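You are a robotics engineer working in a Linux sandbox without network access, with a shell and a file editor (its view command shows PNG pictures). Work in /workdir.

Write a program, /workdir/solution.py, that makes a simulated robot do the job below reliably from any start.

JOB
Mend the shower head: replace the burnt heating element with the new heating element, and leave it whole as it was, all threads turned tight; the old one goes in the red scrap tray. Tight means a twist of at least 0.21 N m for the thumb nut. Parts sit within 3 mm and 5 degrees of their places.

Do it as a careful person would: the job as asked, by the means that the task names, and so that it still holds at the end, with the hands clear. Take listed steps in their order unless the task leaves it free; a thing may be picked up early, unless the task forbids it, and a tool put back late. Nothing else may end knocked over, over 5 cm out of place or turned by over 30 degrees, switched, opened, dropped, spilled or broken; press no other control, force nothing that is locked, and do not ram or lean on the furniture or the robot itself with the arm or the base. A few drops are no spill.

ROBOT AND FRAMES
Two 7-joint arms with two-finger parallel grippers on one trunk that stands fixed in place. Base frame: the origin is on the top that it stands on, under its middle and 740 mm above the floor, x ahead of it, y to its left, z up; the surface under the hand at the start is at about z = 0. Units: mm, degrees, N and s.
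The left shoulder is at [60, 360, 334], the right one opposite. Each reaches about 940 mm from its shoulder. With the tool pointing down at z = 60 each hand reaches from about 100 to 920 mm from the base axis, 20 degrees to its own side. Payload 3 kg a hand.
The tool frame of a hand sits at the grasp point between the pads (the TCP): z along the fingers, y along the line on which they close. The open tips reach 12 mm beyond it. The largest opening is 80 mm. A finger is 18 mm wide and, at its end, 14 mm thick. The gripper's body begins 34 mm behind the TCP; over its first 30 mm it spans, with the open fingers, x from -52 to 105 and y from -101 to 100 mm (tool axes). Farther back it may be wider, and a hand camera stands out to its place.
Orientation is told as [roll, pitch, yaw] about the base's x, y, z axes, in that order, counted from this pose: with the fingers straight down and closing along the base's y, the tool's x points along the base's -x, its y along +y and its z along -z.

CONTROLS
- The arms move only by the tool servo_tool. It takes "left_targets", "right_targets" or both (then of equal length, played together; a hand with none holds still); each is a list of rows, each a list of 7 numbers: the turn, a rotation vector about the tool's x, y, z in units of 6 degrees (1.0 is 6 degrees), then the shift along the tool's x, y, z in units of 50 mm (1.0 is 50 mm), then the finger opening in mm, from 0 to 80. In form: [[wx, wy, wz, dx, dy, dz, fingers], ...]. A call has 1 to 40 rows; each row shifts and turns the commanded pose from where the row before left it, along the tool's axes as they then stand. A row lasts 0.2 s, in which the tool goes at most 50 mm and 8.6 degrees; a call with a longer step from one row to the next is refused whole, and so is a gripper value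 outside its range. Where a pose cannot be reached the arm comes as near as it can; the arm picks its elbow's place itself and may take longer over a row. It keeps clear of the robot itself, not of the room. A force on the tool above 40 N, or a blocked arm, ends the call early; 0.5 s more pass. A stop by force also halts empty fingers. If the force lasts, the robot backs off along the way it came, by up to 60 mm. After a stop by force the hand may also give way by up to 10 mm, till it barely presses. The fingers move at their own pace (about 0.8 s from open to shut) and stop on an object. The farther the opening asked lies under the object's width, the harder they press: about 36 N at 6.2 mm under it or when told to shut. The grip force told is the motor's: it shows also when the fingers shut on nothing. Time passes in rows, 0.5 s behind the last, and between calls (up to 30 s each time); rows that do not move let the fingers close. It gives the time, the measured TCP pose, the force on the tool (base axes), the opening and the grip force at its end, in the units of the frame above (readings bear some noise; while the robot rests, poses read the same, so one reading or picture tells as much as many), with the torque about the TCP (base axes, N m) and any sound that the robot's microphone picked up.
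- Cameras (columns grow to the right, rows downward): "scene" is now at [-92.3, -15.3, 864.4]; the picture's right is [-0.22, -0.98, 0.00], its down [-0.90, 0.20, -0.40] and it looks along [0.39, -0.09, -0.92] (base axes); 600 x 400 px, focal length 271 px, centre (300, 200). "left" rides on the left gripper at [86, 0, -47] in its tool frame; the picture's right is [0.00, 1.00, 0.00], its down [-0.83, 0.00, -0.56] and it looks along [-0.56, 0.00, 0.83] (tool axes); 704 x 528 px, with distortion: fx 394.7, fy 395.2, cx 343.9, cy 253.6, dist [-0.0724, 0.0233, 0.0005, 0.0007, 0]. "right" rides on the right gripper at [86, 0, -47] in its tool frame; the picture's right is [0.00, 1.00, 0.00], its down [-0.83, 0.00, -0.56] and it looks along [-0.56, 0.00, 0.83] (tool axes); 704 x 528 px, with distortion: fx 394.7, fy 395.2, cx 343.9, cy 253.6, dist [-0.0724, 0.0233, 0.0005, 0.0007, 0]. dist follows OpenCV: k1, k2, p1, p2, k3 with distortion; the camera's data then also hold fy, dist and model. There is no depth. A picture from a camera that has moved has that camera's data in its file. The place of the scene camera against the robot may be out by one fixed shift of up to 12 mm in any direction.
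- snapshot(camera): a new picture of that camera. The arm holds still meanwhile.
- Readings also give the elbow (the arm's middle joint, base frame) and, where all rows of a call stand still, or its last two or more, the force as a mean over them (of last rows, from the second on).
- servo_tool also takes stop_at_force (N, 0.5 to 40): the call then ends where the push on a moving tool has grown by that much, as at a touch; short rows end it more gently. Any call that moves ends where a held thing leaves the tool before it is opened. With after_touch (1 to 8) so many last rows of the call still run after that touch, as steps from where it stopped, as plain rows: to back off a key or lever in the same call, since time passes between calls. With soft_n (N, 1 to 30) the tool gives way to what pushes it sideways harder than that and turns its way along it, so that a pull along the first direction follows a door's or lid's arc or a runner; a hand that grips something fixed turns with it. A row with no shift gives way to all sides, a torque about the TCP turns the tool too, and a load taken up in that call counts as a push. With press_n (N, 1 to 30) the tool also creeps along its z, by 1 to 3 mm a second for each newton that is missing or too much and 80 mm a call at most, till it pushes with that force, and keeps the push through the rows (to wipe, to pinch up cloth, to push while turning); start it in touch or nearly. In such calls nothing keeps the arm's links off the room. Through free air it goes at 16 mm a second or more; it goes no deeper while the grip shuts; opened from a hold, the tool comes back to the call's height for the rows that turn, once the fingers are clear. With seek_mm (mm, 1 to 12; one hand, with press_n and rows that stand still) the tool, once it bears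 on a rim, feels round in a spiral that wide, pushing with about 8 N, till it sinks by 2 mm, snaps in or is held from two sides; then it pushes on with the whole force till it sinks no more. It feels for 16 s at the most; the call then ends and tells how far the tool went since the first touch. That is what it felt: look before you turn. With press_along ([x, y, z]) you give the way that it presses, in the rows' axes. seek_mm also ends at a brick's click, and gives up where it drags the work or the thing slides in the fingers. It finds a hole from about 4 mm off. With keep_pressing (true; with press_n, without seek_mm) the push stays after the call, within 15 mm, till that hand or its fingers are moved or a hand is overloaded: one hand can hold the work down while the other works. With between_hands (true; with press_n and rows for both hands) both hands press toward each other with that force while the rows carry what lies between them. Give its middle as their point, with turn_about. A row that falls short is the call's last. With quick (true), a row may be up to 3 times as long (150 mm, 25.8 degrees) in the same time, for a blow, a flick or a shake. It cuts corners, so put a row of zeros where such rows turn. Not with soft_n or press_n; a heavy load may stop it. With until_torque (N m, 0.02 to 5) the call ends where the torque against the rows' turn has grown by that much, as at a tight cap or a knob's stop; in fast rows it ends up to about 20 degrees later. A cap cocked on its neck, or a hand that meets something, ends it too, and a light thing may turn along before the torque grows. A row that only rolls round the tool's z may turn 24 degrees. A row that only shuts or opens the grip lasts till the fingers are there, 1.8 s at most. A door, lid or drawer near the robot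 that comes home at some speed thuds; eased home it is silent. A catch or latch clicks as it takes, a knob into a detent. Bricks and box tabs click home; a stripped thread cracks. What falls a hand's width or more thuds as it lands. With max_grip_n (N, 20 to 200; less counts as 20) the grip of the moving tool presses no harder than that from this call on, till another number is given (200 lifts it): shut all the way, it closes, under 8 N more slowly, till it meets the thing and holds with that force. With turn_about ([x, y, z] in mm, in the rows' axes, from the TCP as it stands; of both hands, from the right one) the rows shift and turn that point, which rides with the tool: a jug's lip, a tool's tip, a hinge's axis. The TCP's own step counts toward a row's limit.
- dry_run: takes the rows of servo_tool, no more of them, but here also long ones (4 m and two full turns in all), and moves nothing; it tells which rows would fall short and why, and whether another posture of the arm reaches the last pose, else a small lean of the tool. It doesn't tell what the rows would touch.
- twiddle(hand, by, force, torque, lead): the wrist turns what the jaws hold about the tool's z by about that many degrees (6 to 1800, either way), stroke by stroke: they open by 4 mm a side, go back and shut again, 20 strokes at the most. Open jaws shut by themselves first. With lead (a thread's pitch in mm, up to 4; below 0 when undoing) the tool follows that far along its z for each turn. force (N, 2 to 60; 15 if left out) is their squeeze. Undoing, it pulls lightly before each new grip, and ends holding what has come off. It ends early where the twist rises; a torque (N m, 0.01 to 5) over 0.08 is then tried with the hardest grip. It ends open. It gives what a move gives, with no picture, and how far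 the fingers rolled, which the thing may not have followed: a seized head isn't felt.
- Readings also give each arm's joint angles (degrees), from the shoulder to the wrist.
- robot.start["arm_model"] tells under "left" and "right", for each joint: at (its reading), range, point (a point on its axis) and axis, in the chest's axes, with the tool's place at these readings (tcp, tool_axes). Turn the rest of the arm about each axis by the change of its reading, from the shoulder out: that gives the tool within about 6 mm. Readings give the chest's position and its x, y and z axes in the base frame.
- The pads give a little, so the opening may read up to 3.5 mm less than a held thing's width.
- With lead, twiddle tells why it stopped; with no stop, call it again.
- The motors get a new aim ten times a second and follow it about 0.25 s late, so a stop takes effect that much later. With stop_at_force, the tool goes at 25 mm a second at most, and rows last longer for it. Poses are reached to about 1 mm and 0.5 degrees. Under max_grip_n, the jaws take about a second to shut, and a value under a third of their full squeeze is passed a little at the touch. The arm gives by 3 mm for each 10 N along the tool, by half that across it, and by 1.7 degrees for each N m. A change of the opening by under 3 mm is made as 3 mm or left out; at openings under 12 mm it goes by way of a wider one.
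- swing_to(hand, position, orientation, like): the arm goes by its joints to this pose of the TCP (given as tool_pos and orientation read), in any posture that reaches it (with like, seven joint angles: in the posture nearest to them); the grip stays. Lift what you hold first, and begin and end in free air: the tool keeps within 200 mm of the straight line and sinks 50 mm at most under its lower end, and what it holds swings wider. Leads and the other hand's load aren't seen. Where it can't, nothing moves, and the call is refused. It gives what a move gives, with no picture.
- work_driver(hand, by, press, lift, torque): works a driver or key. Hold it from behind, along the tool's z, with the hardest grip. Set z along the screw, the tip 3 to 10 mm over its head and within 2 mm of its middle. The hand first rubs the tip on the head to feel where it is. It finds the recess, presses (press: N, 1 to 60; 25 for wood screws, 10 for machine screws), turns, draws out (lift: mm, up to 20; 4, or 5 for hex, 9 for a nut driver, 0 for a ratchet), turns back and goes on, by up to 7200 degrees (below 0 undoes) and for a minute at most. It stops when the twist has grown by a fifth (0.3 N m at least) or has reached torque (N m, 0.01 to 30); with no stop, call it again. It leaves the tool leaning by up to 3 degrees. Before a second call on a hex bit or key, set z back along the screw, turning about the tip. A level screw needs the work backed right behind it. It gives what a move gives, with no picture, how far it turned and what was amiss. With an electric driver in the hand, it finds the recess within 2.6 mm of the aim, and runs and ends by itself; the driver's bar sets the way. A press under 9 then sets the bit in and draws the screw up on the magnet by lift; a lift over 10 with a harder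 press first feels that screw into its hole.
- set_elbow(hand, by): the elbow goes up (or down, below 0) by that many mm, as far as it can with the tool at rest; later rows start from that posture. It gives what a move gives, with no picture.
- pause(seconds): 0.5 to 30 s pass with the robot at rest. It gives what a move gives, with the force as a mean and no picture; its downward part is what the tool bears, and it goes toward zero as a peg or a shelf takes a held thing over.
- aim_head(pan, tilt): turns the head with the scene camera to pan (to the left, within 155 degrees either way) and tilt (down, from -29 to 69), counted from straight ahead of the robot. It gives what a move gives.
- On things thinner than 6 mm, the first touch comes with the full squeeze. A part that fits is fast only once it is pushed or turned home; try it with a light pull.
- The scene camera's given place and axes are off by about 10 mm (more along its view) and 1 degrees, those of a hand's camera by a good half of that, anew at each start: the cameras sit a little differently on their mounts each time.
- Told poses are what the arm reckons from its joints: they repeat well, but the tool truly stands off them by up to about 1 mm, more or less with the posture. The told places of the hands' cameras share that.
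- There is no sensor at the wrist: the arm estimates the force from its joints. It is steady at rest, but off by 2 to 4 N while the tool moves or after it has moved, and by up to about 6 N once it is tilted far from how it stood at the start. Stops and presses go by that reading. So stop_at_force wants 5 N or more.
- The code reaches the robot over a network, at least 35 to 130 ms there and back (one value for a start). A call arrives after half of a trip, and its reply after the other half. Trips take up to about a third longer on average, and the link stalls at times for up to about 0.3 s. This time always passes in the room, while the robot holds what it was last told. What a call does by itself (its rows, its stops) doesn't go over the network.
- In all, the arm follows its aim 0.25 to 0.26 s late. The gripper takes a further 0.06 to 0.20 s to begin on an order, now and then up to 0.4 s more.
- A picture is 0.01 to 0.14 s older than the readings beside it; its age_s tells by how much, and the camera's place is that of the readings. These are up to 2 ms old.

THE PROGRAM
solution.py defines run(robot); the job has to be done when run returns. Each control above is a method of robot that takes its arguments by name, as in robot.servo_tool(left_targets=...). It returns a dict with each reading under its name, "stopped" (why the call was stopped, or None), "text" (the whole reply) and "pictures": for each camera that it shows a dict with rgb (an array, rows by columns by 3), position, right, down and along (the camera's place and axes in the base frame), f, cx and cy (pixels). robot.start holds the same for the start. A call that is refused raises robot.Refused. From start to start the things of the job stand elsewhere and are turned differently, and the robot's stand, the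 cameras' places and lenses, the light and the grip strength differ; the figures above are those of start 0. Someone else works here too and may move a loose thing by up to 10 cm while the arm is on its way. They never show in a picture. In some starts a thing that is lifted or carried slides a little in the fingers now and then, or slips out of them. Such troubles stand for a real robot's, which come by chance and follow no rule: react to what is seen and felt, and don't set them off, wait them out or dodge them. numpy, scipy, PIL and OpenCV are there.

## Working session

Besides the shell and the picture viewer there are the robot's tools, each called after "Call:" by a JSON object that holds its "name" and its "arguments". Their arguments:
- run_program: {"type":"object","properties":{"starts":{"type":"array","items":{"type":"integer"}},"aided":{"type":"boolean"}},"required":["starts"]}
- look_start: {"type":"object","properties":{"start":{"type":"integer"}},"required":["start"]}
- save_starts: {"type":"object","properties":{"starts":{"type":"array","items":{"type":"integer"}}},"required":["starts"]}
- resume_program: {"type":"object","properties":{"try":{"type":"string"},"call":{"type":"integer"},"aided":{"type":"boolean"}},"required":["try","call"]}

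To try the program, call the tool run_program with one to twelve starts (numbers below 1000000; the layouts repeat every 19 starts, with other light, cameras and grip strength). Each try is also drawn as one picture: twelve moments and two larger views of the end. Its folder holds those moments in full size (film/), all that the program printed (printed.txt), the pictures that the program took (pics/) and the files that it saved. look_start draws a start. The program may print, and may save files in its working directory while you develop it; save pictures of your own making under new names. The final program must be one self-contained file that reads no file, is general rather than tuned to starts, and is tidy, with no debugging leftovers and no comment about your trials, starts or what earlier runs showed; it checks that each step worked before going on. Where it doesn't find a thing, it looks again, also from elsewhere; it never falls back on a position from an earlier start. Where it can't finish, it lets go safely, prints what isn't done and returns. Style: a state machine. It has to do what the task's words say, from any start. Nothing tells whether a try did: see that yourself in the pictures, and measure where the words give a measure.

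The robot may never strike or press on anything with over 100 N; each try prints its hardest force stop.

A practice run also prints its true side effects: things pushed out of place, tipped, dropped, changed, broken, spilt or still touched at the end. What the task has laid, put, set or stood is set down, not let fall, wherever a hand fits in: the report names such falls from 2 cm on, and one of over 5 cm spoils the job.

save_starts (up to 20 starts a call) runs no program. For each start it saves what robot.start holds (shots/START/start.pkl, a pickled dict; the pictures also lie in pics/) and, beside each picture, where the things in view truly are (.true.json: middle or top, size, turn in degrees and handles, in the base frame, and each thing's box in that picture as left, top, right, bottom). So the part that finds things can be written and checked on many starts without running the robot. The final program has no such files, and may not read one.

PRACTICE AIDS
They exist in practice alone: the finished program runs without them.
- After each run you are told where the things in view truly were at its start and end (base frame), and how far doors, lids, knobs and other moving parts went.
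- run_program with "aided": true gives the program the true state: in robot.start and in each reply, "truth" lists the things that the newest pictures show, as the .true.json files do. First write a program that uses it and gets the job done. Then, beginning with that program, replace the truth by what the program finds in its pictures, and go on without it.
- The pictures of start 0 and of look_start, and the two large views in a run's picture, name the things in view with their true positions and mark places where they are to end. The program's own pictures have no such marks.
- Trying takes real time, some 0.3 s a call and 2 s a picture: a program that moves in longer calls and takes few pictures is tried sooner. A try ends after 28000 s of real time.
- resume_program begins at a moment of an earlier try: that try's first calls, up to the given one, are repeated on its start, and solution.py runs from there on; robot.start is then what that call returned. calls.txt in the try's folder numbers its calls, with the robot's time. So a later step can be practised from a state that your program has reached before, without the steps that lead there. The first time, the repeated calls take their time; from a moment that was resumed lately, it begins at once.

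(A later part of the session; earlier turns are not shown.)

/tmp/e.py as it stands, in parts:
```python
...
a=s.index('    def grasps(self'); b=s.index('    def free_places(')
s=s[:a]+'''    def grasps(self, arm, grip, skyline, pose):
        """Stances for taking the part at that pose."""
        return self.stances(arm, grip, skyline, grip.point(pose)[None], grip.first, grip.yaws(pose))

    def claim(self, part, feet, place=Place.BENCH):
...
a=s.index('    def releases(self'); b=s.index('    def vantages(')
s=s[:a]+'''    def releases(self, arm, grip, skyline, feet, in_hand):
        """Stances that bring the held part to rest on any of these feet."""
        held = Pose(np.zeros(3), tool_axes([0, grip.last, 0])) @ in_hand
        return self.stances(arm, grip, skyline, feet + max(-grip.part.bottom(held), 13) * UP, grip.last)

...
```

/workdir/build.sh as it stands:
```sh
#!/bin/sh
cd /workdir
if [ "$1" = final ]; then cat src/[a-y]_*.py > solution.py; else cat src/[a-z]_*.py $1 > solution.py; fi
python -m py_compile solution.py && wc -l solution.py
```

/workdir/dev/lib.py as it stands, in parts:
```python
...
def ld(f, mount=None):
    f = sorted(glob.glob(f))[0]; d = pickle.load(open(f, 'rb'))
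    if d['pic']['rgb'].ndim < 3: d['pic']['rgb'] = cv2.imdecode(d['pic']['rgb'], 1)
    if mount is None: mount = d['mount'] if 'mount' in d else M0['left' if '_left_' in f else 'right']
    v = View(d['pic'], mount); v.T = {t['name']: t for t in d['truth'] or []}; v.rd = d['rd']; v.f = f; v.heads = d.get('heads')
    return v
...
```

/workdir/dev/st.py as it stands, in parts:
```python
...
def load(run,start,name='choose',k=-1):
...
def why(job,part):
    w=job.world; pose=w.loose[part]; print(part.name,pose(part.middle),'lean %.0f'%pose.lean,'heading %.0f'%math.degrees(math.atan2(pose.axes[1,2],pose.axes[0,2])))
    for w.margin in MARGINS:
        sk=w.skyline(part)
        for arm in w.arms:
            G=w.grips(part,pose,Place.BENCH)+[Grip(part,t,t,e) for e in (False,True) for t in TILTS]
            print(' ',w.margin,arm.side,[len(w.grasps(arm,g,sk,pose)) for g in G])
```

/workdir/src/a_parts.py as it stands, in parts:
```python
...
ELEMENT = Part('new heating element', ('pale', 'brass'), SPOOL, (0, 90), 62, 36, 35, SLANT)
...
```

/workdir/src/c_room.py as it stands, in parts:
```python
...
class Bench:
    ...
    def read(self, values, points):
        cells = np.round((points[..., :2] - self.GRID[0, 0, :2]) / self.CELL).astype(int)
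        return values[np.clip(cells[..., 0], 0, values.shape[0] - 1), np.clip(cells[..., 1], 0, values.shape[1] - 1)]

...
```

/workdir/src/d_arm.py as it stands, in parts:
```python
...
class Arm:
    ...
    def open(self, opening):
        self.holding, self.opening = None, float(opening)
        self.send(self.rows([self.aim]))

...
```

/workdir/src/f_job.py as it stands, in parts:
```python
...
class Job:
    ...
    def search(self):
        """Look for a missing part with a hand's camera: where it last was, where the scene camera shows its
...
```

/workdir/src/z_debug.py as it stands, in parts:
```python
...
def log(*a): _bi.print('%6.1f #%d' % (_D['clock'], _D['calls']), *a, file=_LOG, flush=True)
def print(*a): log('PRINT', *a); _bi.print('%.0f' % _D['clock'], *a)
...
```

```bash
cd /workdir; cat src/z_debug.py dev/drop.py dev/st.py dev/lg dev/sub.py dev/resume.py
```

```text
# ------------------------------------------------------------------ DEBUG (not part of the final file)
import pickle as _pk, builtins as _bi, traceback as _tb, io as _io, zlib as _zl, base64 as _b64, time as _tm
np.set_printoptions(suppress=True, linewidth=200, precision=1)
_LOG = open('log.txt', 'w')
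_D = dict(clock=0.0, n=0, calls=0, truth={}, job=None, rd={}, saved={}, resume=None)
_PARTS = {p.name: p for p in (CAP, NUT, SPRAY, FILTER, RING, CHAMBER, CORE, BURNT, ELEMENT)}
def log(*a): _bi.print('%6.1f #%d' % (_D['clock'], _D['calls']), *a, file=_LOG, flush=True)
def print(*a): log('PRINT', *a); _bi.print('%.0f' % _D['clock'], *a)
class _Spy:
    def __init__(s, robot): s._r = robot; s.start = robot.start; s.Refused = robot.Refused
    def __getattr__(s, name):
        def call(**k):
            _D['calls'] += 1
            try: rep = getattr(s._r, name)(**k)
            except s.Refused as e: log('REFUSED', name, str(e)[:200]); raise
            _D['clock'] = rep.get('clock', _D['clock'])
            extra = ' / '.join(l for l in rep['text'].split('\n') if not l.startswith(('left_', 'right_', 'clock', 'chest', 'head pan')) and 'joints allow' not in l and 'stops so far' not in l and 'as much as was asked' not in l)[:160]
            if name == 'servo_tool':
                h = 'left' if 'left_targets' in k else 'right'; _D['rd'] = {a: b for a, b in rep.items() if a not in ('pictures', 'text', 'truth')}
                opts = {a: b for a, b in k.items() if 'targets' not in a and a != 'press_along'}
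                log('   ', h[0], len(k[h + '_targets']), opts or '', 'p', rep[h + '_tool_pos'], 'o', rep[h + '_orientation'], 'F', rep[h + '_wrist_force'], 'Tz', rep[h + '_ft_torque'][2], 'gap', rep[h + '_finger_gap'], extra)
            elif name == 'swing_to':
                h = k['hand']; log('    swing', h[0], rep[h + '_tool_pos'], rep[h + '_joint angles'], extra)
            elif name == 'dry_run':
                if 'every row is in reach' not in rep['text']: log('    dry', list(k)[0][0], extra)
            elif name == 'snapshot':
                _D['n'] += 1; cam = k['camera']; job = _D['job']
                t = rep.get('truth') or []
                if isinstance(t, dict): t = t.get('things', t)
                _D['truth'] = {x['name']: x for x in t}
                mount = job.scene_mount if cam == 'scene' else job.arms[cam == 'right'].mount
                pic = dict(rep['pictures'][cam]); pic['rgb'] = cv2.imencode('.png', np.asarray(pic['rgb']))[1]
                name_ = 'my%03d_%s_%s_%s' % (_D['n'], cam, _D.get('state'), job.move.part.name.replace(' ', '-') if job.move else '')
                _pk.dump(dict(pic=pic, truth=t, rd=_D['rd'], mount=np.array(mount), heads=[a.head for a in job.arms]), open(name_ + '.pkl', 'wb'))
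                log('    snap', name_)
            return rep
        return call
def _true(part):
    t = _D['truth'].get({ELEMENT: 'heating element', CORE: 'heating chamber'}.get(part, part.name))
    return t and 'TRUE %s foot %s tilt %s' % (t['centre'], t['foot_top_z'][0], t['tilt'])
class _P(_pk.Pickler):
    def persistent_id(s, o):
        if isinstance(o, Part): return ('part', o.name)
        if isinstance(o, _Spy): return ('robot',)
        if isinstance(o, Enum): return ('enum', type(o).__name__, o.name)
        if isinstance(o, type) and globals().get(o.__name__) is o and o.__module__ == __name__: return ('cls', o.__name__)
        if isinstance(o, Bench): return ('bench',)
        if isinstance(o, dict) and 'text' in o: return ('reply', {a: b for a, b in o.items() if a not in ('pictures', 'truth', 'text')})
def _save(job, name):
    b = _io.BytesIO(); _P(b, 4).dump(job)
    with open('states.pk', 'ab') as f:
        if job.world and _D.get('bench') is not job.world.bench:
            _D['bench'] = job.world.bench; _pk.dump(('bench', 0, _zl.compress(_pk.dumps(job.world.bench.__dict__))), f)
        _pk.dump((name, _D['calls'], b.getvalue()), f)
def _load(robot, blob):
    name, calls, data, bench = _pk.loads(_b64.b64decode(blob))
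    class U(_pk.Unpickler):
        def persistent_load(s, i):
            if i[0] == 'part': return _PARTS[i[1]]
            if i[0] == 'robot': return robot
            if i[0] == 'enum': return globals()[i[1]][i[2]]
            if i[0] == 'cls': return globals()[i[1]]
            if i[0] == 'reply': return dict(i[1], text='')
            b = Bench.__new__(Bench); b.__dict__.update(_pk.loads(_zl.decompress(bench))); return b
    _D['calls'] = calls
    return U(_io.BytesIO(data)).load(), State[name.upper()]
def _state(name):
    f = getattr(Job, name)
    def g(self):
        if _D['resume']:
            s, _D['resume'] = _D['resume'], None
            return s
        _D['state'] = name; _D['job'] = self; log(name.upper(), self.move.part.name if self.move else '')
        _save(self, name); t0 = _tm.process_time()
        nxt = f(self)
        if name == 'choose' and nxt is State.APPROACH:
            m = self.move; log('  move', m.part.name, m.goal.name, m.arm.side, m.grasp.at, m.arm.polar(m.grasp)[4:], '->', m.release.at, m.arm.polar(m.release)[4:], 'cost %d cpu %.1f' % (m.cost, _tm.process_time() - t0))
        if name == 'calibrate': log('  cal', self.rough_head, [(a.mount.round(2).tolist(), a.head) for a in self.arms])
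        return nxt
    setattr(Job, name, g)
for _s in State:
    if _s is not State.END: _state(_s.name.lower())
def _spy(name, fmt):
    f = globals()[name]
    def g(*a, **k):
        out = f(*a, **k); log('  ', name, fmt(a, out)); return out
    globals()[name] = g
_spy('find_nozzles', lambda a, o: o and '%s lean %.2f n %d' % (o[0].at, o[0].lean, len(o[1])))
_best = best_of
def best_of(sightings, *a):
    S = list(sightings); part = S and max(S, key=lambda s: s.score).part; shown = []
    for s in sorted(S, key=lambda s: -s.score):
        if len(shown) < 2 and all(math.dist(s.pose.at, o.pose.at) > 3 for o in shown): shown.append(s)
    log('   best', part and part.name[-12:], ' | '.join('%s lean %.0f %.2f(%.2f %.2f %.2f)' % (s.pose(s.part.middle), s.pose.lean, s.score, s.share, s.within, s.outside) for s in shown), part and _true(part))
    return _best(S, *a)
_BLOB = None
def run(robot):
    try:
        if _BLOB:
            job, _D['resume'] = _load(_Spy(robot), _BLOB); job.run()
        else: Job(_Spy(robot)).run()
    except Exception: print(_tb.format_exc()[-900:])

# practice probe: let parts go at random points of a carry, to try the recovery
PATIENCE = 40
_P_DROP = dict(default=0.3)
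_carry0 = Job.carry
def _carry(self):
    if 'rng' not in _D: _D['rng'] = np.random.default_rng(int(abs(self.robot.start['left_tool_pos'][0] * 10 + self.robot.start['right_tool_pos'][1] * 1000))); _D['dropped'] = Counter()
    rng, move = _D['rng'], self.move; arm = move.arm
    if _D['resume'] or rng.random() > _P_DROP.get(move.part.name, _P_DROP['default']) or _D['dropped'][move.part] >= 1 or move.part in (CHAMBER, RING): return _carry0(self)
    _D['dropped'][move.part] += 1
    send0, n, which = (lambda rows, **o: _send0(arm, rows, **o)), [0], rng.choice([2, 2, 3])
    def send(rows, **o):
        n[0] += 1
        if n[0] != which: return send0(rows, **o)
        k = int(rng.integers(min(3, len(rows) - 1), max(4, len(rows) - 2))); rows = [list(r) for r in rows[:k + 2]]
        for r in rows[k:]: r[6] = move.grip.width + 8
        arm.holding = None; arm.opening = move.grip.width + 8; send0(rows)
        self.robot.pause(seconds=2)
        rep = self.robot.snapshot(camera='scene')
        print('DROP', move.part.name[-12:], arm.pose.at.round(), _true(move.part))
        raise Dropped()
    _D['hook'] = send
    try: return _carry0(self)
    finally: _D['hook'] = None
_send0 = Arm.send
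Arm.send = lambda self, rows, **o: _D['hook'](rows, **o) if _D.get('hook') else _send0(self, rows, **o)
Job.carry = _carry
exec(open('/workdir/dev/lib.py').read())
import io,zlib,sys,time
def states(run,start):
    f=open('/workdir/runs/%s_start%s/states.pk'%(run,start),'rb'); S=[]; bench=None
    try:
        while True:
            n,c,d=pickle.load(f)
            if n=='bench': bench=d
            else: S.append((n,c,d,bench))
    except EOFError: return S
PARTS={p.name:p for p in (CAP,NUT,SPRAY,FILTER,RING,CHAMBER,CORE,BURNT,ELEMENT)}
def load(run,start,name='choose',k=-1):
    n,c,data,bench=[s for s in states(run,start) if s[0]==name or s[1]==name][k]
    class U(pickle.Unpickler):
        def persistent_load(s,i):
            if i[0]=='part': return PARTS[i[1]]
            if i[0]=='robot': return None
            if i[0]=='enum': return globals()[i[1]][i[2]]
            if i[0]=='cls': return globals()[i[1]]
            if i[0]=='reply': return dict(i[1],text='')
            b=Bench.__new__(Bench); b.__dict__.update(pickle.loads(zlib.decompress(bench))); return b
    return U(io.BytesIO(data)).load()
def why(job,part):
    w=job.world; pose=w.loose[part]; print(part.name,pose(part.middle),'lean %.0f'%pose.lean,'heading %.0f'%math.degrees(math.atan2(pose.axes[1,2],pose.axes[0,2])))
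    for w.margin in MARGINS:
        sk=w.skyline(part)
        for arm in w.arms:
            G=w.grips(part,pose,Place.BENCH)+[Grip(part,t,t,e) for e in (False,True) for t in TILTS]
            print(' ',w.margin,arm.side,[len(w.grasps(arm,g,sk,pose)) for g in G])
#!/bin/sh
# lg run start from to : log lines between two clock times
awk -v a=$3 -v b=$4 '$1+0>=a && $1+0<=b' /workdir/runs/$1_start$2/log.txt | grep -v "snap my" | sed -e 's/heating chamber with its seal ring/core/; s/new heating element/element/; s/stop_at_force/saf/; s/the commanded pose is now the measured one//; s/  */ /g; s/, /,/g' | cut -c1-${5:-210}
def sub(f, a, b):
    f = '/workdir/' + f; s = open(f).read(); assert s.count(a) == 1, (f, a, s.count(a)); open(f, 'w').write(s.replace(a, b))
#!/usr/bin/env python
# resume.py RUN START [clock-or-state-index]: without index lists states; with call number builds solution.py resuming there
import sys, pickle, base64, os
f = open('/workdir/runs/%s_start%s/states.pk' % tuple(sys.argv[1:3]), 'rb'); S = []; bench = None
try:
    while True:
        n, c, d = pickle.load(f)
        if n == 'bench': bench = d
        else: S.append((n, c, d, bench))
except EOFError: pass
if len(sys.argv) < 4: print(' '.join('%s:%d' % s[:2] for s in S)); sys.exit()
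s = [s for s in S if s[1] == int(sys.argv[3])][0]
open('/tmp/blob.py', 'w').write('_BLOB = %r\n' % base64.b64encode(pickle.dumps(s)) + (open(sys.argv[4]).read() if len(sys.argv) > 4 else ''))
print('resume at', s[:2]); os.system('/workdir/build.sh /tmp/blob.py')
```

```bash
cd /workdir; ls runs | tail -8; cat runs/049_start1/printed.txt | head -50; grep -n "best" runs/049_start1/log.txt | tail -30 | cut -c1-230
```

```text
046_start5
047_start5
048_start13
048_start9
049_start1
049_start13
049_start5
049_start9
202 DROP thumb nut [270.  90. 204.] TRUE [176.0, 339.0, 6.0] foot 0.0 tilt 180
202 thumb nut: it slipped out of the fingers
237 thumb nut: it is not where it was
261 thumb nut: it is not where it was
284 thumb nut: it is not where it was
308 thumb nut: it is not where it was
332 thumb nut: it is not where it was
367 thumb nut: it is not where it was
406 thumb nut: it is not where it was
430 thumb nut: it is not where it was
469 thumb nut: it is not where it was
588 DROP ts seal ring [215. -72. 227.] TRUE [244.0, -40.0, 24.0] foot 0.0 tilt 0
588 heating chamber with its seal ring: it slipped out of the fingers
610 heating chamber with its seal ring: it is not where it was
691 DROP ting element [270.  90. 204.] TRUE [270.0, 89.0, 83.0] foot 62.0 tilt 0
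691 burnt heating element: it slipped out of the fingers
807 heating chamber with its seal ring: the fingers met something on the way down
877 heating chamber with its seal ring: it is not where it was
950 heating chamber with its seal ring: the fingers met something on the way down
989 seal ring: it is not where it was
1011 seal ring: it is not where it was
1033 seal ring: it is not where it was
1060 seal ring: it is not where it was
1085 seal ring: it is not where it was
1108 seal ring: it is not where it was
1133 seal ring: it is not where it was
1175 seal ring: it is not where it was
1197 seal ring: it is not where it was
1221 seal ring: it is not where it was
1245 seal ring: it is not where it was
1286 seal ring: it is not where it was
1312 seal ring: it is not where it was
1338 seal ring: it is not where it was
1364 seal ring: it is not where it was
1420 seal ring: it is not where it was
1446 seal ring: it is not where it was
1470 seal ring: it is not where it was
1487 the seal ring does not go to its place
1487 Given up: the seal ring does not go to its place.
1487 Not in the head: heating chamber, seal ring, filter screen, spray head, thumb nut, end cap
910:1108.3 #816    best seal ring [272.6 -39.   19. ] lean 90 0.60(0.39 0.58 0.16) | [244.9 -49.8  19. ] lean 90 0.51(0.24 0.94 0.41) TRUE [256.0, -32.0, 52.0] foot 47.0 tilt 0
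922:1119.1 #825    best seal ring [249.2 -37.7  19. ] lean 90 0.84(0.40 0.93 0.06) | [ 277.8 -238.4   23. ] lean 90 0.66(0.53 0.78 0.52) TRUE [256.0, -32.0, 52.0] foot 47.0 tilt 0
930:1133.2 #831    best seal ring [255.3 -41.5  19. ] lean 90 0.52(0.20 1.00 0.35) | [243.3 -34.5  19. ] lean 90 0.50(0.20 0.99 0.39) TRUE [256.0, -32.0, 52.0] foot 47.0 tilt 0
942:1145.7 #840    best seal ring [267.8 -32.6  19. ] lean 90 0.77(0.38 0.99 0.20) | [260.  -35.1   4.5] lean 0 0.63(0.29 1.00 0.33) TRUE [256.0, -32.0, 52.0] foot 47.0 tilt 0
950:1158.7 #846    best seal ring [258.3 -49.8  19. ] lean 90 0.77(0.46 0.68 0.06) | [262.1 -26.7  19. ] lean 90 0.36(0.20 0.49 0.18) TRUE [256.0, -32.0, 52.0] foot 47.0 tilt 0
959:1174.9 #853    best seal ring [284.7 -34.6  19. ] lean 90 0.52(0.22 1.00 0.40) | [283.1 -52.7  19. ] lean 90 0.39(0.21 0.93 0.55) TRUE [256.0, -32.0, 52.0] foot 47.0 tilt 0
971:1185.9 #862    best seal ring [267.5 -33.   19. ] lean 90 0.76(0.34 0.98 0.15) | [ 278.4 -239.4   23. ] lean 90 0.71(0.47 0.92 0.43) TRUE [256.0, -32.0, 52.0] foot 47.0 tilt 0
979:1197.2 #868    best seal ring [265.7 -46.3  19. ] lean 90 0.60(0.24 0.99 0.26) | [274.  -37.6  19. ] lean 90 0.42(0.11 0.78 0.15) TRUE [256.0, -32.0, 52.0] foot 47.0 tilt 0
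991:1207.6 #877    best seal ring [250.6 -41.3  19. ] lean 90 0.79(0.40 0.88 0.10) | [ 333.9 -200.7   23. ] lean 90 0.72(0.56 0.84 0.52) TRUE [256.0, -32.0, 52.0] foot 47.0 tilt 0
999:1221.1 #883    best seal ring [232.5 -22.7  19. ] lean 90 0.55(0.32 0.56 0.08) | [233.4 -54.8  19. ] lean 90 0.42(0.18 0.94 0.46) TRUE [256.0, -32.0, 52.0] foot 47.0 tilt 0
1011:1233.0 #892    best seal ring [268.4 -36.7  19. ] lean 90 0.69(0.30 0.97 0.19) | [ 272.2 -231.3   23. ] lean 90 0.68(0.43 0.76 0.27) TRUE [256.0, -32.0, 52.0] foot 47.0 tilt 0
1019:1244.7 #898    best seal ring [261.6 -48.1  19. ] lean 90 0.56(0.24 0.97 0.32) | [271.4 -40.7  19. ] lean 90 0.43(0.05 0.83 0.07) TRUE [256.0, -32.0, 52.0] foot 47.0 tilt 0
1031:1255.5 #907    best seal ring [250.6 -40.6  19. ] lean 90 0.78(0.39 0.90 0.12) | [ 278.  -232.9   23. ] lean 90 0.71(0.49 1.00 0.55) TRUE [256.0, -32.0, 52.0] foot 47.0 tilt 0
1039:1269.8 #913    best seal ring [258.3 -49.3  19. ] lean 90 0.64(0.35 0.68 0.09) | [243.4 -50.1  19. ] lean 90 0.52(0.19 0.99 0.33) TRUE [256.0, -32.0, 52.0] foot 47.0 tilt 0
1048:1286.0 #920    best seal ring [275.3 -27.6  19. ] lean 90 0.54(0.20 1.00 0.33) | [269.7 -47.2  19. ] lean 90 0.50(0.19 1.00 0.37) TRUE [256.0, -32.0, 52.0] foot 47.0 tilt 0
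1060:1297.0 #929    best seal ring [259.4 -35.   19. ] lean 90 0.78(0.36 0.97 0.13) | [257.7 -33.1   4.5] lean 0 0.64(0.32 1.00 0.36) TRUE [256.0, -32.0, 52.0] foot 47.0 tilt 0
1068:1311.9 #935    best seal ring [236.4 -30.9  19. ] lean 90 0.56(0.20 1.00 0.28) | [243.6 -49.6  19. ] lean 90 0.54(0.23 1.00 0.37) TRUE [256.0, -32.0, 52.0] foot 47.0 tilt 0
1080:1323.7 #944    best seal ring [251.1 -40.8  19. ] lean 90 0.75(0.39 0.88 0.14) | [259.4 -37.8   4.5] lean 0 0.64(0.31 1.00 0.34) TRUE [256.0, -32.0, 52.0] foot 47.0 tilt 0
1088:1337.6 #950    best seal ring [237.5 -28.3  19. ] lean 90 0.53(0.20 1.00 0.34) | [242.  -48.4  19. ] lean 90 0.48(0.21 0.94 0.41) TRUE [256.0, -32.0, 52.0] foot 47.0 tilt 0
1100:1349.5 #959    best seal ring [253.6 -42.   19. ] lean 90 0.76(0.40 0.90 0.18) | [ 288.5 -238.6    8.5] lean 0 0.63(0.30 0.96 0.32) TRUE [256.0, -32.0, 52.0] foot 47.0 tilt 0
1108:1364.0 #965    best seal ring [286.9 -13.1  19. ] lean 90 0.50(0.14 0.96 0.25) | [273.9  -0.6  19. ] lean 90 0.43(0.18 0.97 0.48) TRUE [256.0, -32.0, 52.0] foot 47.0 tilt 0
1120:1375.5 #974    best seal ring [266.  -31.3  19. ] lean 90 0.77(0.37 0.94 0.15) | [ 278.2 -227.7   23. ] lean 90 0.68(0.39 1.00 0.42) TRUE [256.0, -32.0, 52.0] foot 47.0 tilt 0
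1128:1388.9 #980    best seal ring [259.9 -48.5  19. ] lean 90 0.71(0.40 0.68 0.07) | [261.  -28.5  19. ] lean 90 0.43(0.20 0.67 0.22) TRUE [256.0, -32.0, 52.0] foot 47.0 tilt 0
1137:1405.1 #987    best seal ring [257.5 -50.4  19. ] lean 90 0.68(0.38 0.68 0.08) | [275.8 -27.2  19. ] lean 90 0.53(0.20 1.00 0.33) TRUE [256.0, -32.0, 52.0] foot 47.0 tilt 0
1146:1419.8 #994    best seal ring [269.    8.7  19. ] lean 90 0.57(0.24 0.92 0.28) | [292.1  20.1   4.5] lean 0 0.37(0.20 0.99 0.64) TRUE [256.0, -32.0, 52.0] foot 47.0 tilt 0
1158:1431.6 #1003    best seal ring [253.7 -41.4  19. ] lean 90 0.74(0.38 0.94 0.21) | [ 272.7 -242.7   23. ] lean 90 0.74(0.50 0.74 0.27) TRUE [256.0, -32.0, 52.0] foot 47.0 tilt 0
1166:1445.6 #1009    best seal ring [263.5   4.4  19. ] lean 90 0.50(0.14 0.98 0.27) | [266.4  10.3  19. ] lean 90 0.48(0.19 0.90 0.32) TRUE [256.0, -32.0, 52.0] foot 47.0 tilt 0
1178:1456.5 #1018    best seal ring [266.6 -31.5  19. ] lean 90 0.76(0.39 0.94 0.19) | [ 286.8 -227.    23. ] lean 90 0.60(0.27 0.93 0.27) TRUE [256.0, -32.0, 52.0] foot 47.0 tilt 0
1186:1469.7 #1024    best seal ring [266.  -25.7  19. ] lean 90 0.58(0.29 0.71 0.12) | [242.4 -27.5  19. ] lean 90 0.51(0.20 0.99 0.37) TRUE [256.0, -32.0, 52.0] foot 47.0 tilt 0
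1198:1481.5 #1033    best seal ring [250.2 -41.8  19. ] lean 90 0.78(0.40 0.92 0.17) | [ 333.  -199.3   23. ] lean 90 0.69(0.53 0.84 0.52) TRUE [256.0, -32.0, 52.0] foot 47.0 tilt 0
```

```bash
cd /workdir; for d in runs/0[2-4]*; do if [ -f $d/printed.txt ] && ! grep -q DROP $d/printed.txt && grep -q -i "slip" $d/printed.txt; then echo "$d: $(grep -i -c slip $d/printed.txt) | $(grep -i slip $d/printed.txt | head -4 | cut -c1-60 | tr '\n' ';') | $(tail -1 $d/printed.txt | cut -c1-70)"; fi; done; ls runs | cut -d_ -f1 | uniq -c | tail -22 | tr '\n' ' '
```

```text
runs/030_start0: 1 | 293 new heating element: it slipped out of the fingers; | 295 Not done: new heating element: a pose is out of reach
runs/031_start10: 1 | 304 burnt heating element: it slipped out of the fingers; | 474 Not done: spray head: the fingers shut to 0 mm
runs/031_start3: 1 | 195 thumb nut: it slipped out of the fingers; | 451 Not done: filter screen: the fingers met something on the way down
runs/043_start3: 1 | 465 heating chamber with its seal ring: it slipped out of th; | 553 Not in the head: heating chamber, seal ring, filter screen, spray 
runs/043_start7: 1 | 215 thumb nut: it slipped out of the fingers; | 882 The shower head is mended, and the burnt element lies in the scrap
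      1 028       1 029       3 030      12 031      12 032       2 033       1 034       1 035       1 036       1 037       1 038       1 039       1 040       4 041       1 042      12 043       1 044       8 045       1 046       1 047       2 048       4 049 
```

```bash
cd /workdir; cat > dev/scores.py <<'E'
import re,sys,glob,math,collections
R=collections.defaultdict(list)
for d in sorted(glob.glob('/workdir/runs/%s_start*'%sys.argv[1])):
    try: L=open(d+'/log.txt').read().split('\n')
    except: continue
    st=''
    for l in L:
        m=re.match(r'\s*[\d.]+ #\d+ ([A-Z_]+) ',l)
        if m and m.group(1)!='PRINT': st=m.group(1)
        m=re.search(r'best (.*?) \[\s*(\S+)\s+(\S+)\s+(\S+?)\s*\] lean (\d+) (\S+)\((\S+) (\S+) (\S+)\)',l)
        if not m: continue
        t=re.search(r'TRUE \[(.*?)\] foot (\S+) tilt (\d+)',l)
        p=[float(x) for x in m.group(2,3,4)]
        if t: T=[float(x) for x in t.group(1).split(',')]; e=math.dist(p[:2],T[:2]); ok=e<7
        else: ok=False
        s=float(m.group(6))
        if s>0.5: R[(m.group(1),st if st in('SEARCH','MAP') else 'near',ok, 'lying' if 45<int(m.group(5))<170 else 'up')].append(s)
for k in sorted(R):
    v=sorted(R[k]); print(k,len(v),[v[int(q*(len(v)-1))] for q in (0,.1,.5,.9,1)])
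E
python dev/scores.py '04[3-9]'
```

```text
('end cap', 'SEARCH', True, 'up') 4 [1.13, 1.13, 1.14, 1.15, 1.15]
('end cap', 'near', True, 'up') 56 [1.02, 1.08, 1.15, 1.18, 1.21]
('ilter screen', 'SEARCH', True, 'up') 4 [1.16, 1.16, 1.17, 1.19, 1.28]
('ilter screen', 'near', True, 'up') 49 [1.04, 1.08, 1.16, 1.22, 1.27]
('seal ring', 'SEARCH', False, 'lying') 20 [0.68, 0.69, 0.76, 0.81, 0.84]
('seal ring', 'SEARCH', True, 'lying') 1 [0.78, 0.78, 0.78, 0.78, 0.78]
('seal ring', 'near', False, 'lying') 18 [0.52, 0.52, 0.56, 0.68, 0.77]
('spray head', 'SEARCH', True, 'up') 2 [0.91, 0.91, 0.91, 0.91, 1.01]
('spray head', 'near', True, 'up') 53 [0.73, 0.75, 0.8, 0.83, 0.85]
('thumb nut', 'SEARCH', False, 'lying') 10 [0.63, 0.63, 0.67, 0.86, 0.94]
('thumb nut', 'SEARCH', True, 'lying') 1 [1.14, 1.14, 1.14, 1.14, 1.14]
('thumb nut', 'SEARCH', True, 'up') 17 [0.72, 0.77, 1.03, 1.12, 1.14]
('thumb nut', 'near', False, 'lying') 3 [0.65, 0.65, 0.81, 0.81, 0.87]
('thumb nut', 'near', False, 'up') 6 [0.89, 0.89, 0.97, 1.0, 1.01]
('thumb nut', 'near', True, 'up') 70 [0.75, 0.92, 0.98, 1.05, 1.09]
('ting chamber', 'SEARCH', False, 'lying') 1 [0.7, 0.7, 0.7, 0.7, 0.7]
('ting chamber', 'SEARCH', True, 'lying') 2 [0.96, 0.96, 0.96, 0.96, 1.1]
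('ting element', 'MAP', False, 'up') 8 [0.57, 0.57, 1.02, 1.07, 1.08]
('ting element', 'MAP', True, 'up') 18 [0.92, 0.93, 1.01, 1.04, 1.07]
('ting element', 'SEARCH', True, 'lying') 1 [0.83, 0.83, 0.83, 0.83, 0.83]
('ting element', 'SEARCH', True, 'up') 3 [1.05, 1.05, 1.11, 1.11, 1.17]
('ting element', 'near', True, 'up') 65 [0.78, 0.86, 1.12, 1.29, 1.33]
('ts seal ring', 'SEARCH', False, 'lying') 3 [0.57, 0.57, 0.6, 0.6, 0.62]
('ts seal ring', 'SEARCH', False, 'up') 3 [0.68, 0.68, 0.68, 0.68, 0.68]
('ts seal ring', 'SEARCH', True, 'lying') 4 [0.53, 0.53, 0.54, 0.54, 0.61]
('ts seal ring', 'SEARCH', True, 'up') 8 [0.52, 0.52, 0.55, 0.65, 0.94]
('ts seal ring', 'near', False, 'up') 3 [0.62, 0.62, 0.69, 0.69, 0.69]
('ts seal ring', 'near', True, 'up') 53 [0.74, 0.79, 1.1, 1.14, 1.16]
```

```bash
cd /workdir; grep -H "best thumb nut" runs/049_start1/log.txt | cut -c1-220 | sed 's/runs.049_start1.log.txt://' | head -40
```

```text
 216.0 #131    best thumb nut [269.7  87.8 158. ] lean 0 0.36(0.33 0.05 0.00) | [268.6  88.2 172.8] lean 0 0.25(0.25 0.00 0.00) TRUE [176.0, 339.0, 6.0] foot 0.0 tilt 180
 222.0 #134    best thumb nut [ 253.4 -613.2   15.6] lean 90 0.79(0.51 0.86 0.30) | [ 345.7 -613.5   15.6] lean 90 0.72(0.47 0.83 0.32) TRUE [176.0, 339.0, 6.0] foot 0.0 tilt 180
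 236.8 #156    best thumb nut [ 262.  -652.4   15.6] lean 90 0.33(0.11 0.58 0.14) | [ 258.4 -641.6    5.9] lean 0 0.29(0.07 0.67 0.22) TRUE [176.0, 339.0, 6.0] foot 0.0 tilt 180
 246.5 #165    best thumb nut [ 249.4 -612.4   15.6] lean 90 0.66(0.39 0.85 0.32) | [ 345.9 -612.8   15.6] lean 90 0.61(0.43 0.73 0.36) TRUE [176.0, 339.0, 6.0] foot 0.0 tilt 180
 260.6 #187    best thumb nut [ 255.1 -651.4   15.6] lean 90 0.33(0.12 0.56 0.14) | [ 273.2 -655.4   15.6] lean 90 0.31(0.09 0.60 0.18) TRUE [176.0, 339.0, 6.0] foot 0.0 tilt 180
 270.4 #196    best thumb nut [ 246.9 -612.    15.6] lean 90 0.67(0.41 0.86 0.33) | [ 342.8 -612.3   15.6] lean 90 0.57(0.42 0.68 0.37) TRUE [176.0, 339.0, 6.0] foot 0.0 tilt 180
 284.4 #218    best thumb nut [ 265.8 -658.5   15.6] lean 90 0.42(0.23 0.48 0.11) | [ 267.6 -653.1   15.6] lean 90 0.30(0.13 0.53 0.19) TRUE [176.0, 339.0, 6.0] foot 0.0 tilt 180
 294.3 #227    best thumb nut [ 244.9 -612.    15.6] lean 90 0.63(0.40 0.78 0.32) | [ 340.4 -612.7   15.6] lean 90 0.60(0.38 0.80 0.36) TRUE [176.0, 339.0, 6.0] foot 0.0 tilt 180
 308.2 #249    best thumb nut [ 263.9 -648.    15.6] lean 90 0.34(0.10 0.71 0.24) | [ 248.7 -641.3    5.9] lean 0 0.28(0.09 0.63 0.23) TRUE [176.0, 339.0, 6.0] foot 0.0 tilt 180
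 317.9 #258    best thumb nut [ 242.4 -612.3   15.6] lean 90 0.66(0.42 0.79 0.31) | [ 297.  -622.3   15.6] lean 90 0.60(0.40 1.00 0.59) TRUE [176.0, 339.0, 6.0] foot 0.0 tilt 180
 332.2 #280    best thumb nut [ 265.7 -645.6   15.6] lean 90 0.32(0.15 0.45 0.10) | [ 248.7 -650.9   15.6] lean 90 0.30(0.10 0.56 0.16) TRUE [176.0, 339.0, 6.0] foot 0.0 tilt 180
 342.1 #289    best thumb nut [ 336.8 -612.7   15.6] lean 90 0.66(0.38 0.82 0.27) | [ 242.6 -612.3   15.6] lean 90 0.64(0.39 0.82 0.32) TRUE [176.0, 339.0, 6.0] foot 0.0 tilt 180
 353.3 #295    best thumb nut [ 323.3 -628.3   15.6] lean 90 0.87(0.61 0.56 0.04) | [ 335.7 -614.1   15.6] lean 90 0.44(0.44 0.00 0.00) TRUE [176.0, 339.0, 6.0] foot 0.0 tilt 180
 367.2 #306    best thumb nut [ 331.4 -622.6   15.6] lean 90 0.45(0.29 0.59 0.26) TRUE [176.0, 339.0, 6.0] foot 0.0 tilt 180
 377.2 #315    best thumb nut [ 296.4 -613.6   15.6] lean 90 0.86(0.60 0.86 0.33) | [ 314.8 -613.8   15.6] lean 90 0.73(0.55 0.85 0.48) TRUE [176.0, 339.0, 6.0] foot 0.0 tilt 180
 389.2 #321    best thumb nut [ 220.9 -624.9   15.6] lean 90 0.65(0.37 0.73 0.17) | [ 287.8 -630.7   15.6] lean 90 0.50(0.14 1.00 0.28) TRUE [176.0, 339.0, 6.0] foot 0.0 tilt 180
 406.4 #346    best thumb nut [ 307.3 -634.6    5.9] lean 0 0.40(0.11 0.88 0.31) | [ 303.3 -640.2   15.6] lean 90 0.40(0.12 0.81 0.27) TRUE [176.0, 339.0, 6.0] foot 0.0 tilt 180
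 416.0 #355    best thumb nut [ 229.8 -613.1   15.6] lean 90 0.75(0.46 0.87 0.29) | [ 330.8 -613.4   15.6] lean 90 0.70(0.47 0.73 0.27) TRUE [176.0, 339.0, 6.0] foot 0.0 tilt 180
 430.1 #375    best thumb nut [ 253.2 -653.2   15.6] lean 90 0.33(0.15 0.56 0.22) | [ 248.8 -653.6   15.6] lean 90 0.32(0.14 0.58 0.20) TRUE [176.0, 339.0, 6.0] foot 0.0 tilt 180
 440.1 #384    best thumb nut [ 330.4 -613.    15.6] lean 90 0.67(0.43 0.82 0.34) | [ 235.  -612.4   15.6] lean 90 0.67(0.41 0.82 0.31) TRUE [176.0, 339.0, 6.0] foot 0.0 tilt 180
 452.4 #390    best thumb nut [ 209.5 -618.2   15.6] lean 90 0.81(0.66 0.52 0.22) | [ 325.2 -622.7   15.6] lean 90 0.40(0.08 1.00 0.37) TRUE [176.0, 339.0, 6.0] foot 0.0 tilt 180
 468.8 #411    best thumb nut [ 282.9 -645.6   15.6] lean 90 0.28(0.13 0.47 0.15) | [ 284.6 -633.6    5.9] lean 0 0.27(0.06 0.58 0.15) TRUE [176.0, 339.0, 6.0] foot 0.0 tilt 180
 478.3 #420    best thumb nut [ 360.3 -637.9   15.6] lean 90 0.94(0.64 1.00 0.40) | [ 221.9 -612.9   15.6] lean 90 0.75(0.45 0.87 0.29) TRUE [176.0, 339.0, 6.0] foot 0.0 tilt 180
```

```bash
cd /workdir; cat dev/lib.py; cat runs/049_start13/printed.txt; ./build.sh; cat > /tmp/a.py <<'E'
exec(open('/workdir/dev/st.py').read())
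job=load('049',13)
w=job.world; why(job,ELEMENT)
b=w.bench
xs=np.arange(480,620,8.)
for y in (200,260,310,360,420): print(y,b.read(b.furniture,np.column_stack([xs,0*xs+y])).astype(int))
print([(p.name,q.at) for p,q in w.loose.items()])
E
python /tmp/a.py
```

```text
import glob, pickle, os, numpy as np, cv2
np.set_printoptions(suppress=True, linewidth=160, precision=2)
for f in sorted(glob.glob('/workdir/src/[a-y]_*.py')): exec(compile(open(f).read(), f, 'exec'))
def ld(f, mount=None):
    f = sorted(glob.glob(f))[0]; d = pickle.load(open(f, 'rb'))
    if d['pic']['rgb'].ndim < 3: d['pic']['rgb'] = cv2.imdecode(d['pic']['rgb'], 1)
    if mount is None: mount = d['mount'] if 'mount' in d else M0['left' if '_left_' in f else 'right']
    v = View(d['pic'], mount); v.T = {t['name']: t for t in d['truth'] or []}; v.rd = d['rd']; v.f = f; v.heads = d.get('heads')
    return v
M0 = {'left': np.array([-0.06,0.27,0.39,-4.19,1.91,-0.98]), 'right': np.array([-0.31,0.19,-0.06,-5.26,2.2,-5.82])}
def draw(v, items, size=380, pad=1.5, text=''):
    part, pose = items[0]
    c = v.pixels(pose(part.height / 2 * UP)); r = max(12, pad * max(part.radius, part.height/2) * v.focal[0] / np.linalg.norm(pose(part.height / 2 * UP) - v.camera.at))
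    s = size / (2 * r); A = np.array([[s, 0, size / 2 - s * c[0]], [0, s, size / 2 - s * c[1]]])
    im = cv2.warpAffine(np.ascontiguousarray(v.rgb[:, :, ::-1]), A, (size, size), flags=cv2.INTER_CUBIC)
    for k, (part, pose) in enumerate(items):
        for p in drawn_edges(v, part, pose)[1]:
            cv2.circle(im, tuple(int(a) for a in (A @ [p[0], p[1], 1]) * 4), 5, [(255, 0, 255), (0, 255, 255)][k % 2], -1, cv2.LINE_AA, 2)
    if v.rgb.shape[1] == 704: im = cv2.rotate(im, cv2.ROTATE_180)
    cv2.putText(im, text, (3, 14), 0, 0.45, (255, 255, 0))
    return im
def sheet(ims, cols, name='a'):
    ims = list(ims)
    while len(ims) % cols: ims.append(np.zeros_like(ims[0]))
    cv2.imwrite('/workdir/view/%s.png' % name, np.vstack([np.hstack(ims[i:i + cols]) for i in range(0, len(ims), cols)]))
70 DROP end cap [270.  -9. 204.] TRUE [270.0, -10.0, 176.0] foot 167.0 tilt 0
70 end cap: it slipped out of the fingers
231 DROP thumb nut [270. -10. 204.] TRUE [270.0, -10.0, 165.0] foot 159.0 tilt 0
231 thumb nut: it slipped out of the fingers
402 DROP ilter screen [270.  -9. 209.] TRUE [270.0, -10.0, 126.0] foot 118.0 tilt 0
402 filter screen: it slipped out of the fingers
571 DROP ting element [384. 291. 204.] TRUE [493.0, 309.0, 16.0] foot -7.0 tilt 90
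571 new heating element: it slipped out of the fingers
626 no hand can get at the new heating element
626 Given up: no hand can get at the new heating element.
626 Not in the head: new heating element, heating chamber with its seal ring, filter screen, spray head, thumb nut, end cap
1628 solution.py
new heating element [493.39 309.28  17.5 ] lean 90 heading 12
  6.0 left [0, 0, 0, 0, 0, 0, 0, 0, 0, 0, 0, 0, 0, 0]
  6.0 right [0, 0, 0, 0, 0, 0, 0, 0, 0, 0, 0, 0, 0, 0]
  0.0 left [0, 0, 0, 0, 0, 0, 0, 0, 0, 0, 0, 0, 0, 0]
  0.0 right [0, 0, 0, 0, 0, 0, 0, 0, 0, 0, 0, 0, 0, 0]
200 [133 142 150 159 168 177 186 194 203 212 221 230 238 247 256 265 274 275]
260 [  0   0   0   0   0   0   0   0   0 128 137 146 155 164 172 181 190 199]
310 [  0   0   0   0   0   0   0   0   0 128 137 146 155 164 172 181 190 199]
360 [  0   0   0   0   0   0   0   0   0 128 137 146 155 164 172 181 190 199]
420 [  0   0   0   0   0   0   0   0 124 133 142 150 159 168 177 186 194 203]
[('end cap', array([ 349.27, -180.78,   -0.  ])), ('thumb nut', array([270.39, 161.47,  -0.  ])), ('filter screen', array([149.65, 140.42,  -0.  ])), ('heating chamber with its seal ring', array([ 189.81, -159.57,   -0.  ])), ('burnt heating element', array([ 315.98, -308.79,    4.  ])), ('new heating element', array([472.83, 305.01,  17.5 ])), ('spray head', array([250.84, 280.01,  -0.  ]))]
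```

```bash
cd /workdir; ls runs/049_start13/*.pkl | grep -i -E "scene" | tail -2; cat > /tmp/a.py <<'E'
exec(open('/workdir/dev/st.py').read())
job=load('049',13); b=job.world.bench
f=sorted(glob.glob('/workdir/runs/049_start13/my*scene_look*'))[-1]
v=ld(f); im=np.ascontiguousarray(v.rgb[:,:,::-1])
m=np.clip(b.furniture[::-1,::-1]*0.9,0,255).astype(np.uint8); m=cv2.cvtColor(m,cv2.COLOR_GRAY2BGR); m[b.open[::-1,::-1]>0]=(0,90,0)
m=cv2.resize(m,(600,360),interpolation=cv2.INTER_NEAREST)
cv2.imwrite('/workdir/view/a.png',np.vstack([im,m]))
E
python /tmp/a.py
```

```text
runs/049_start13/my042_scene_search_.pkl
runs/049_start13/my046_scene_look_round_.pkl
```

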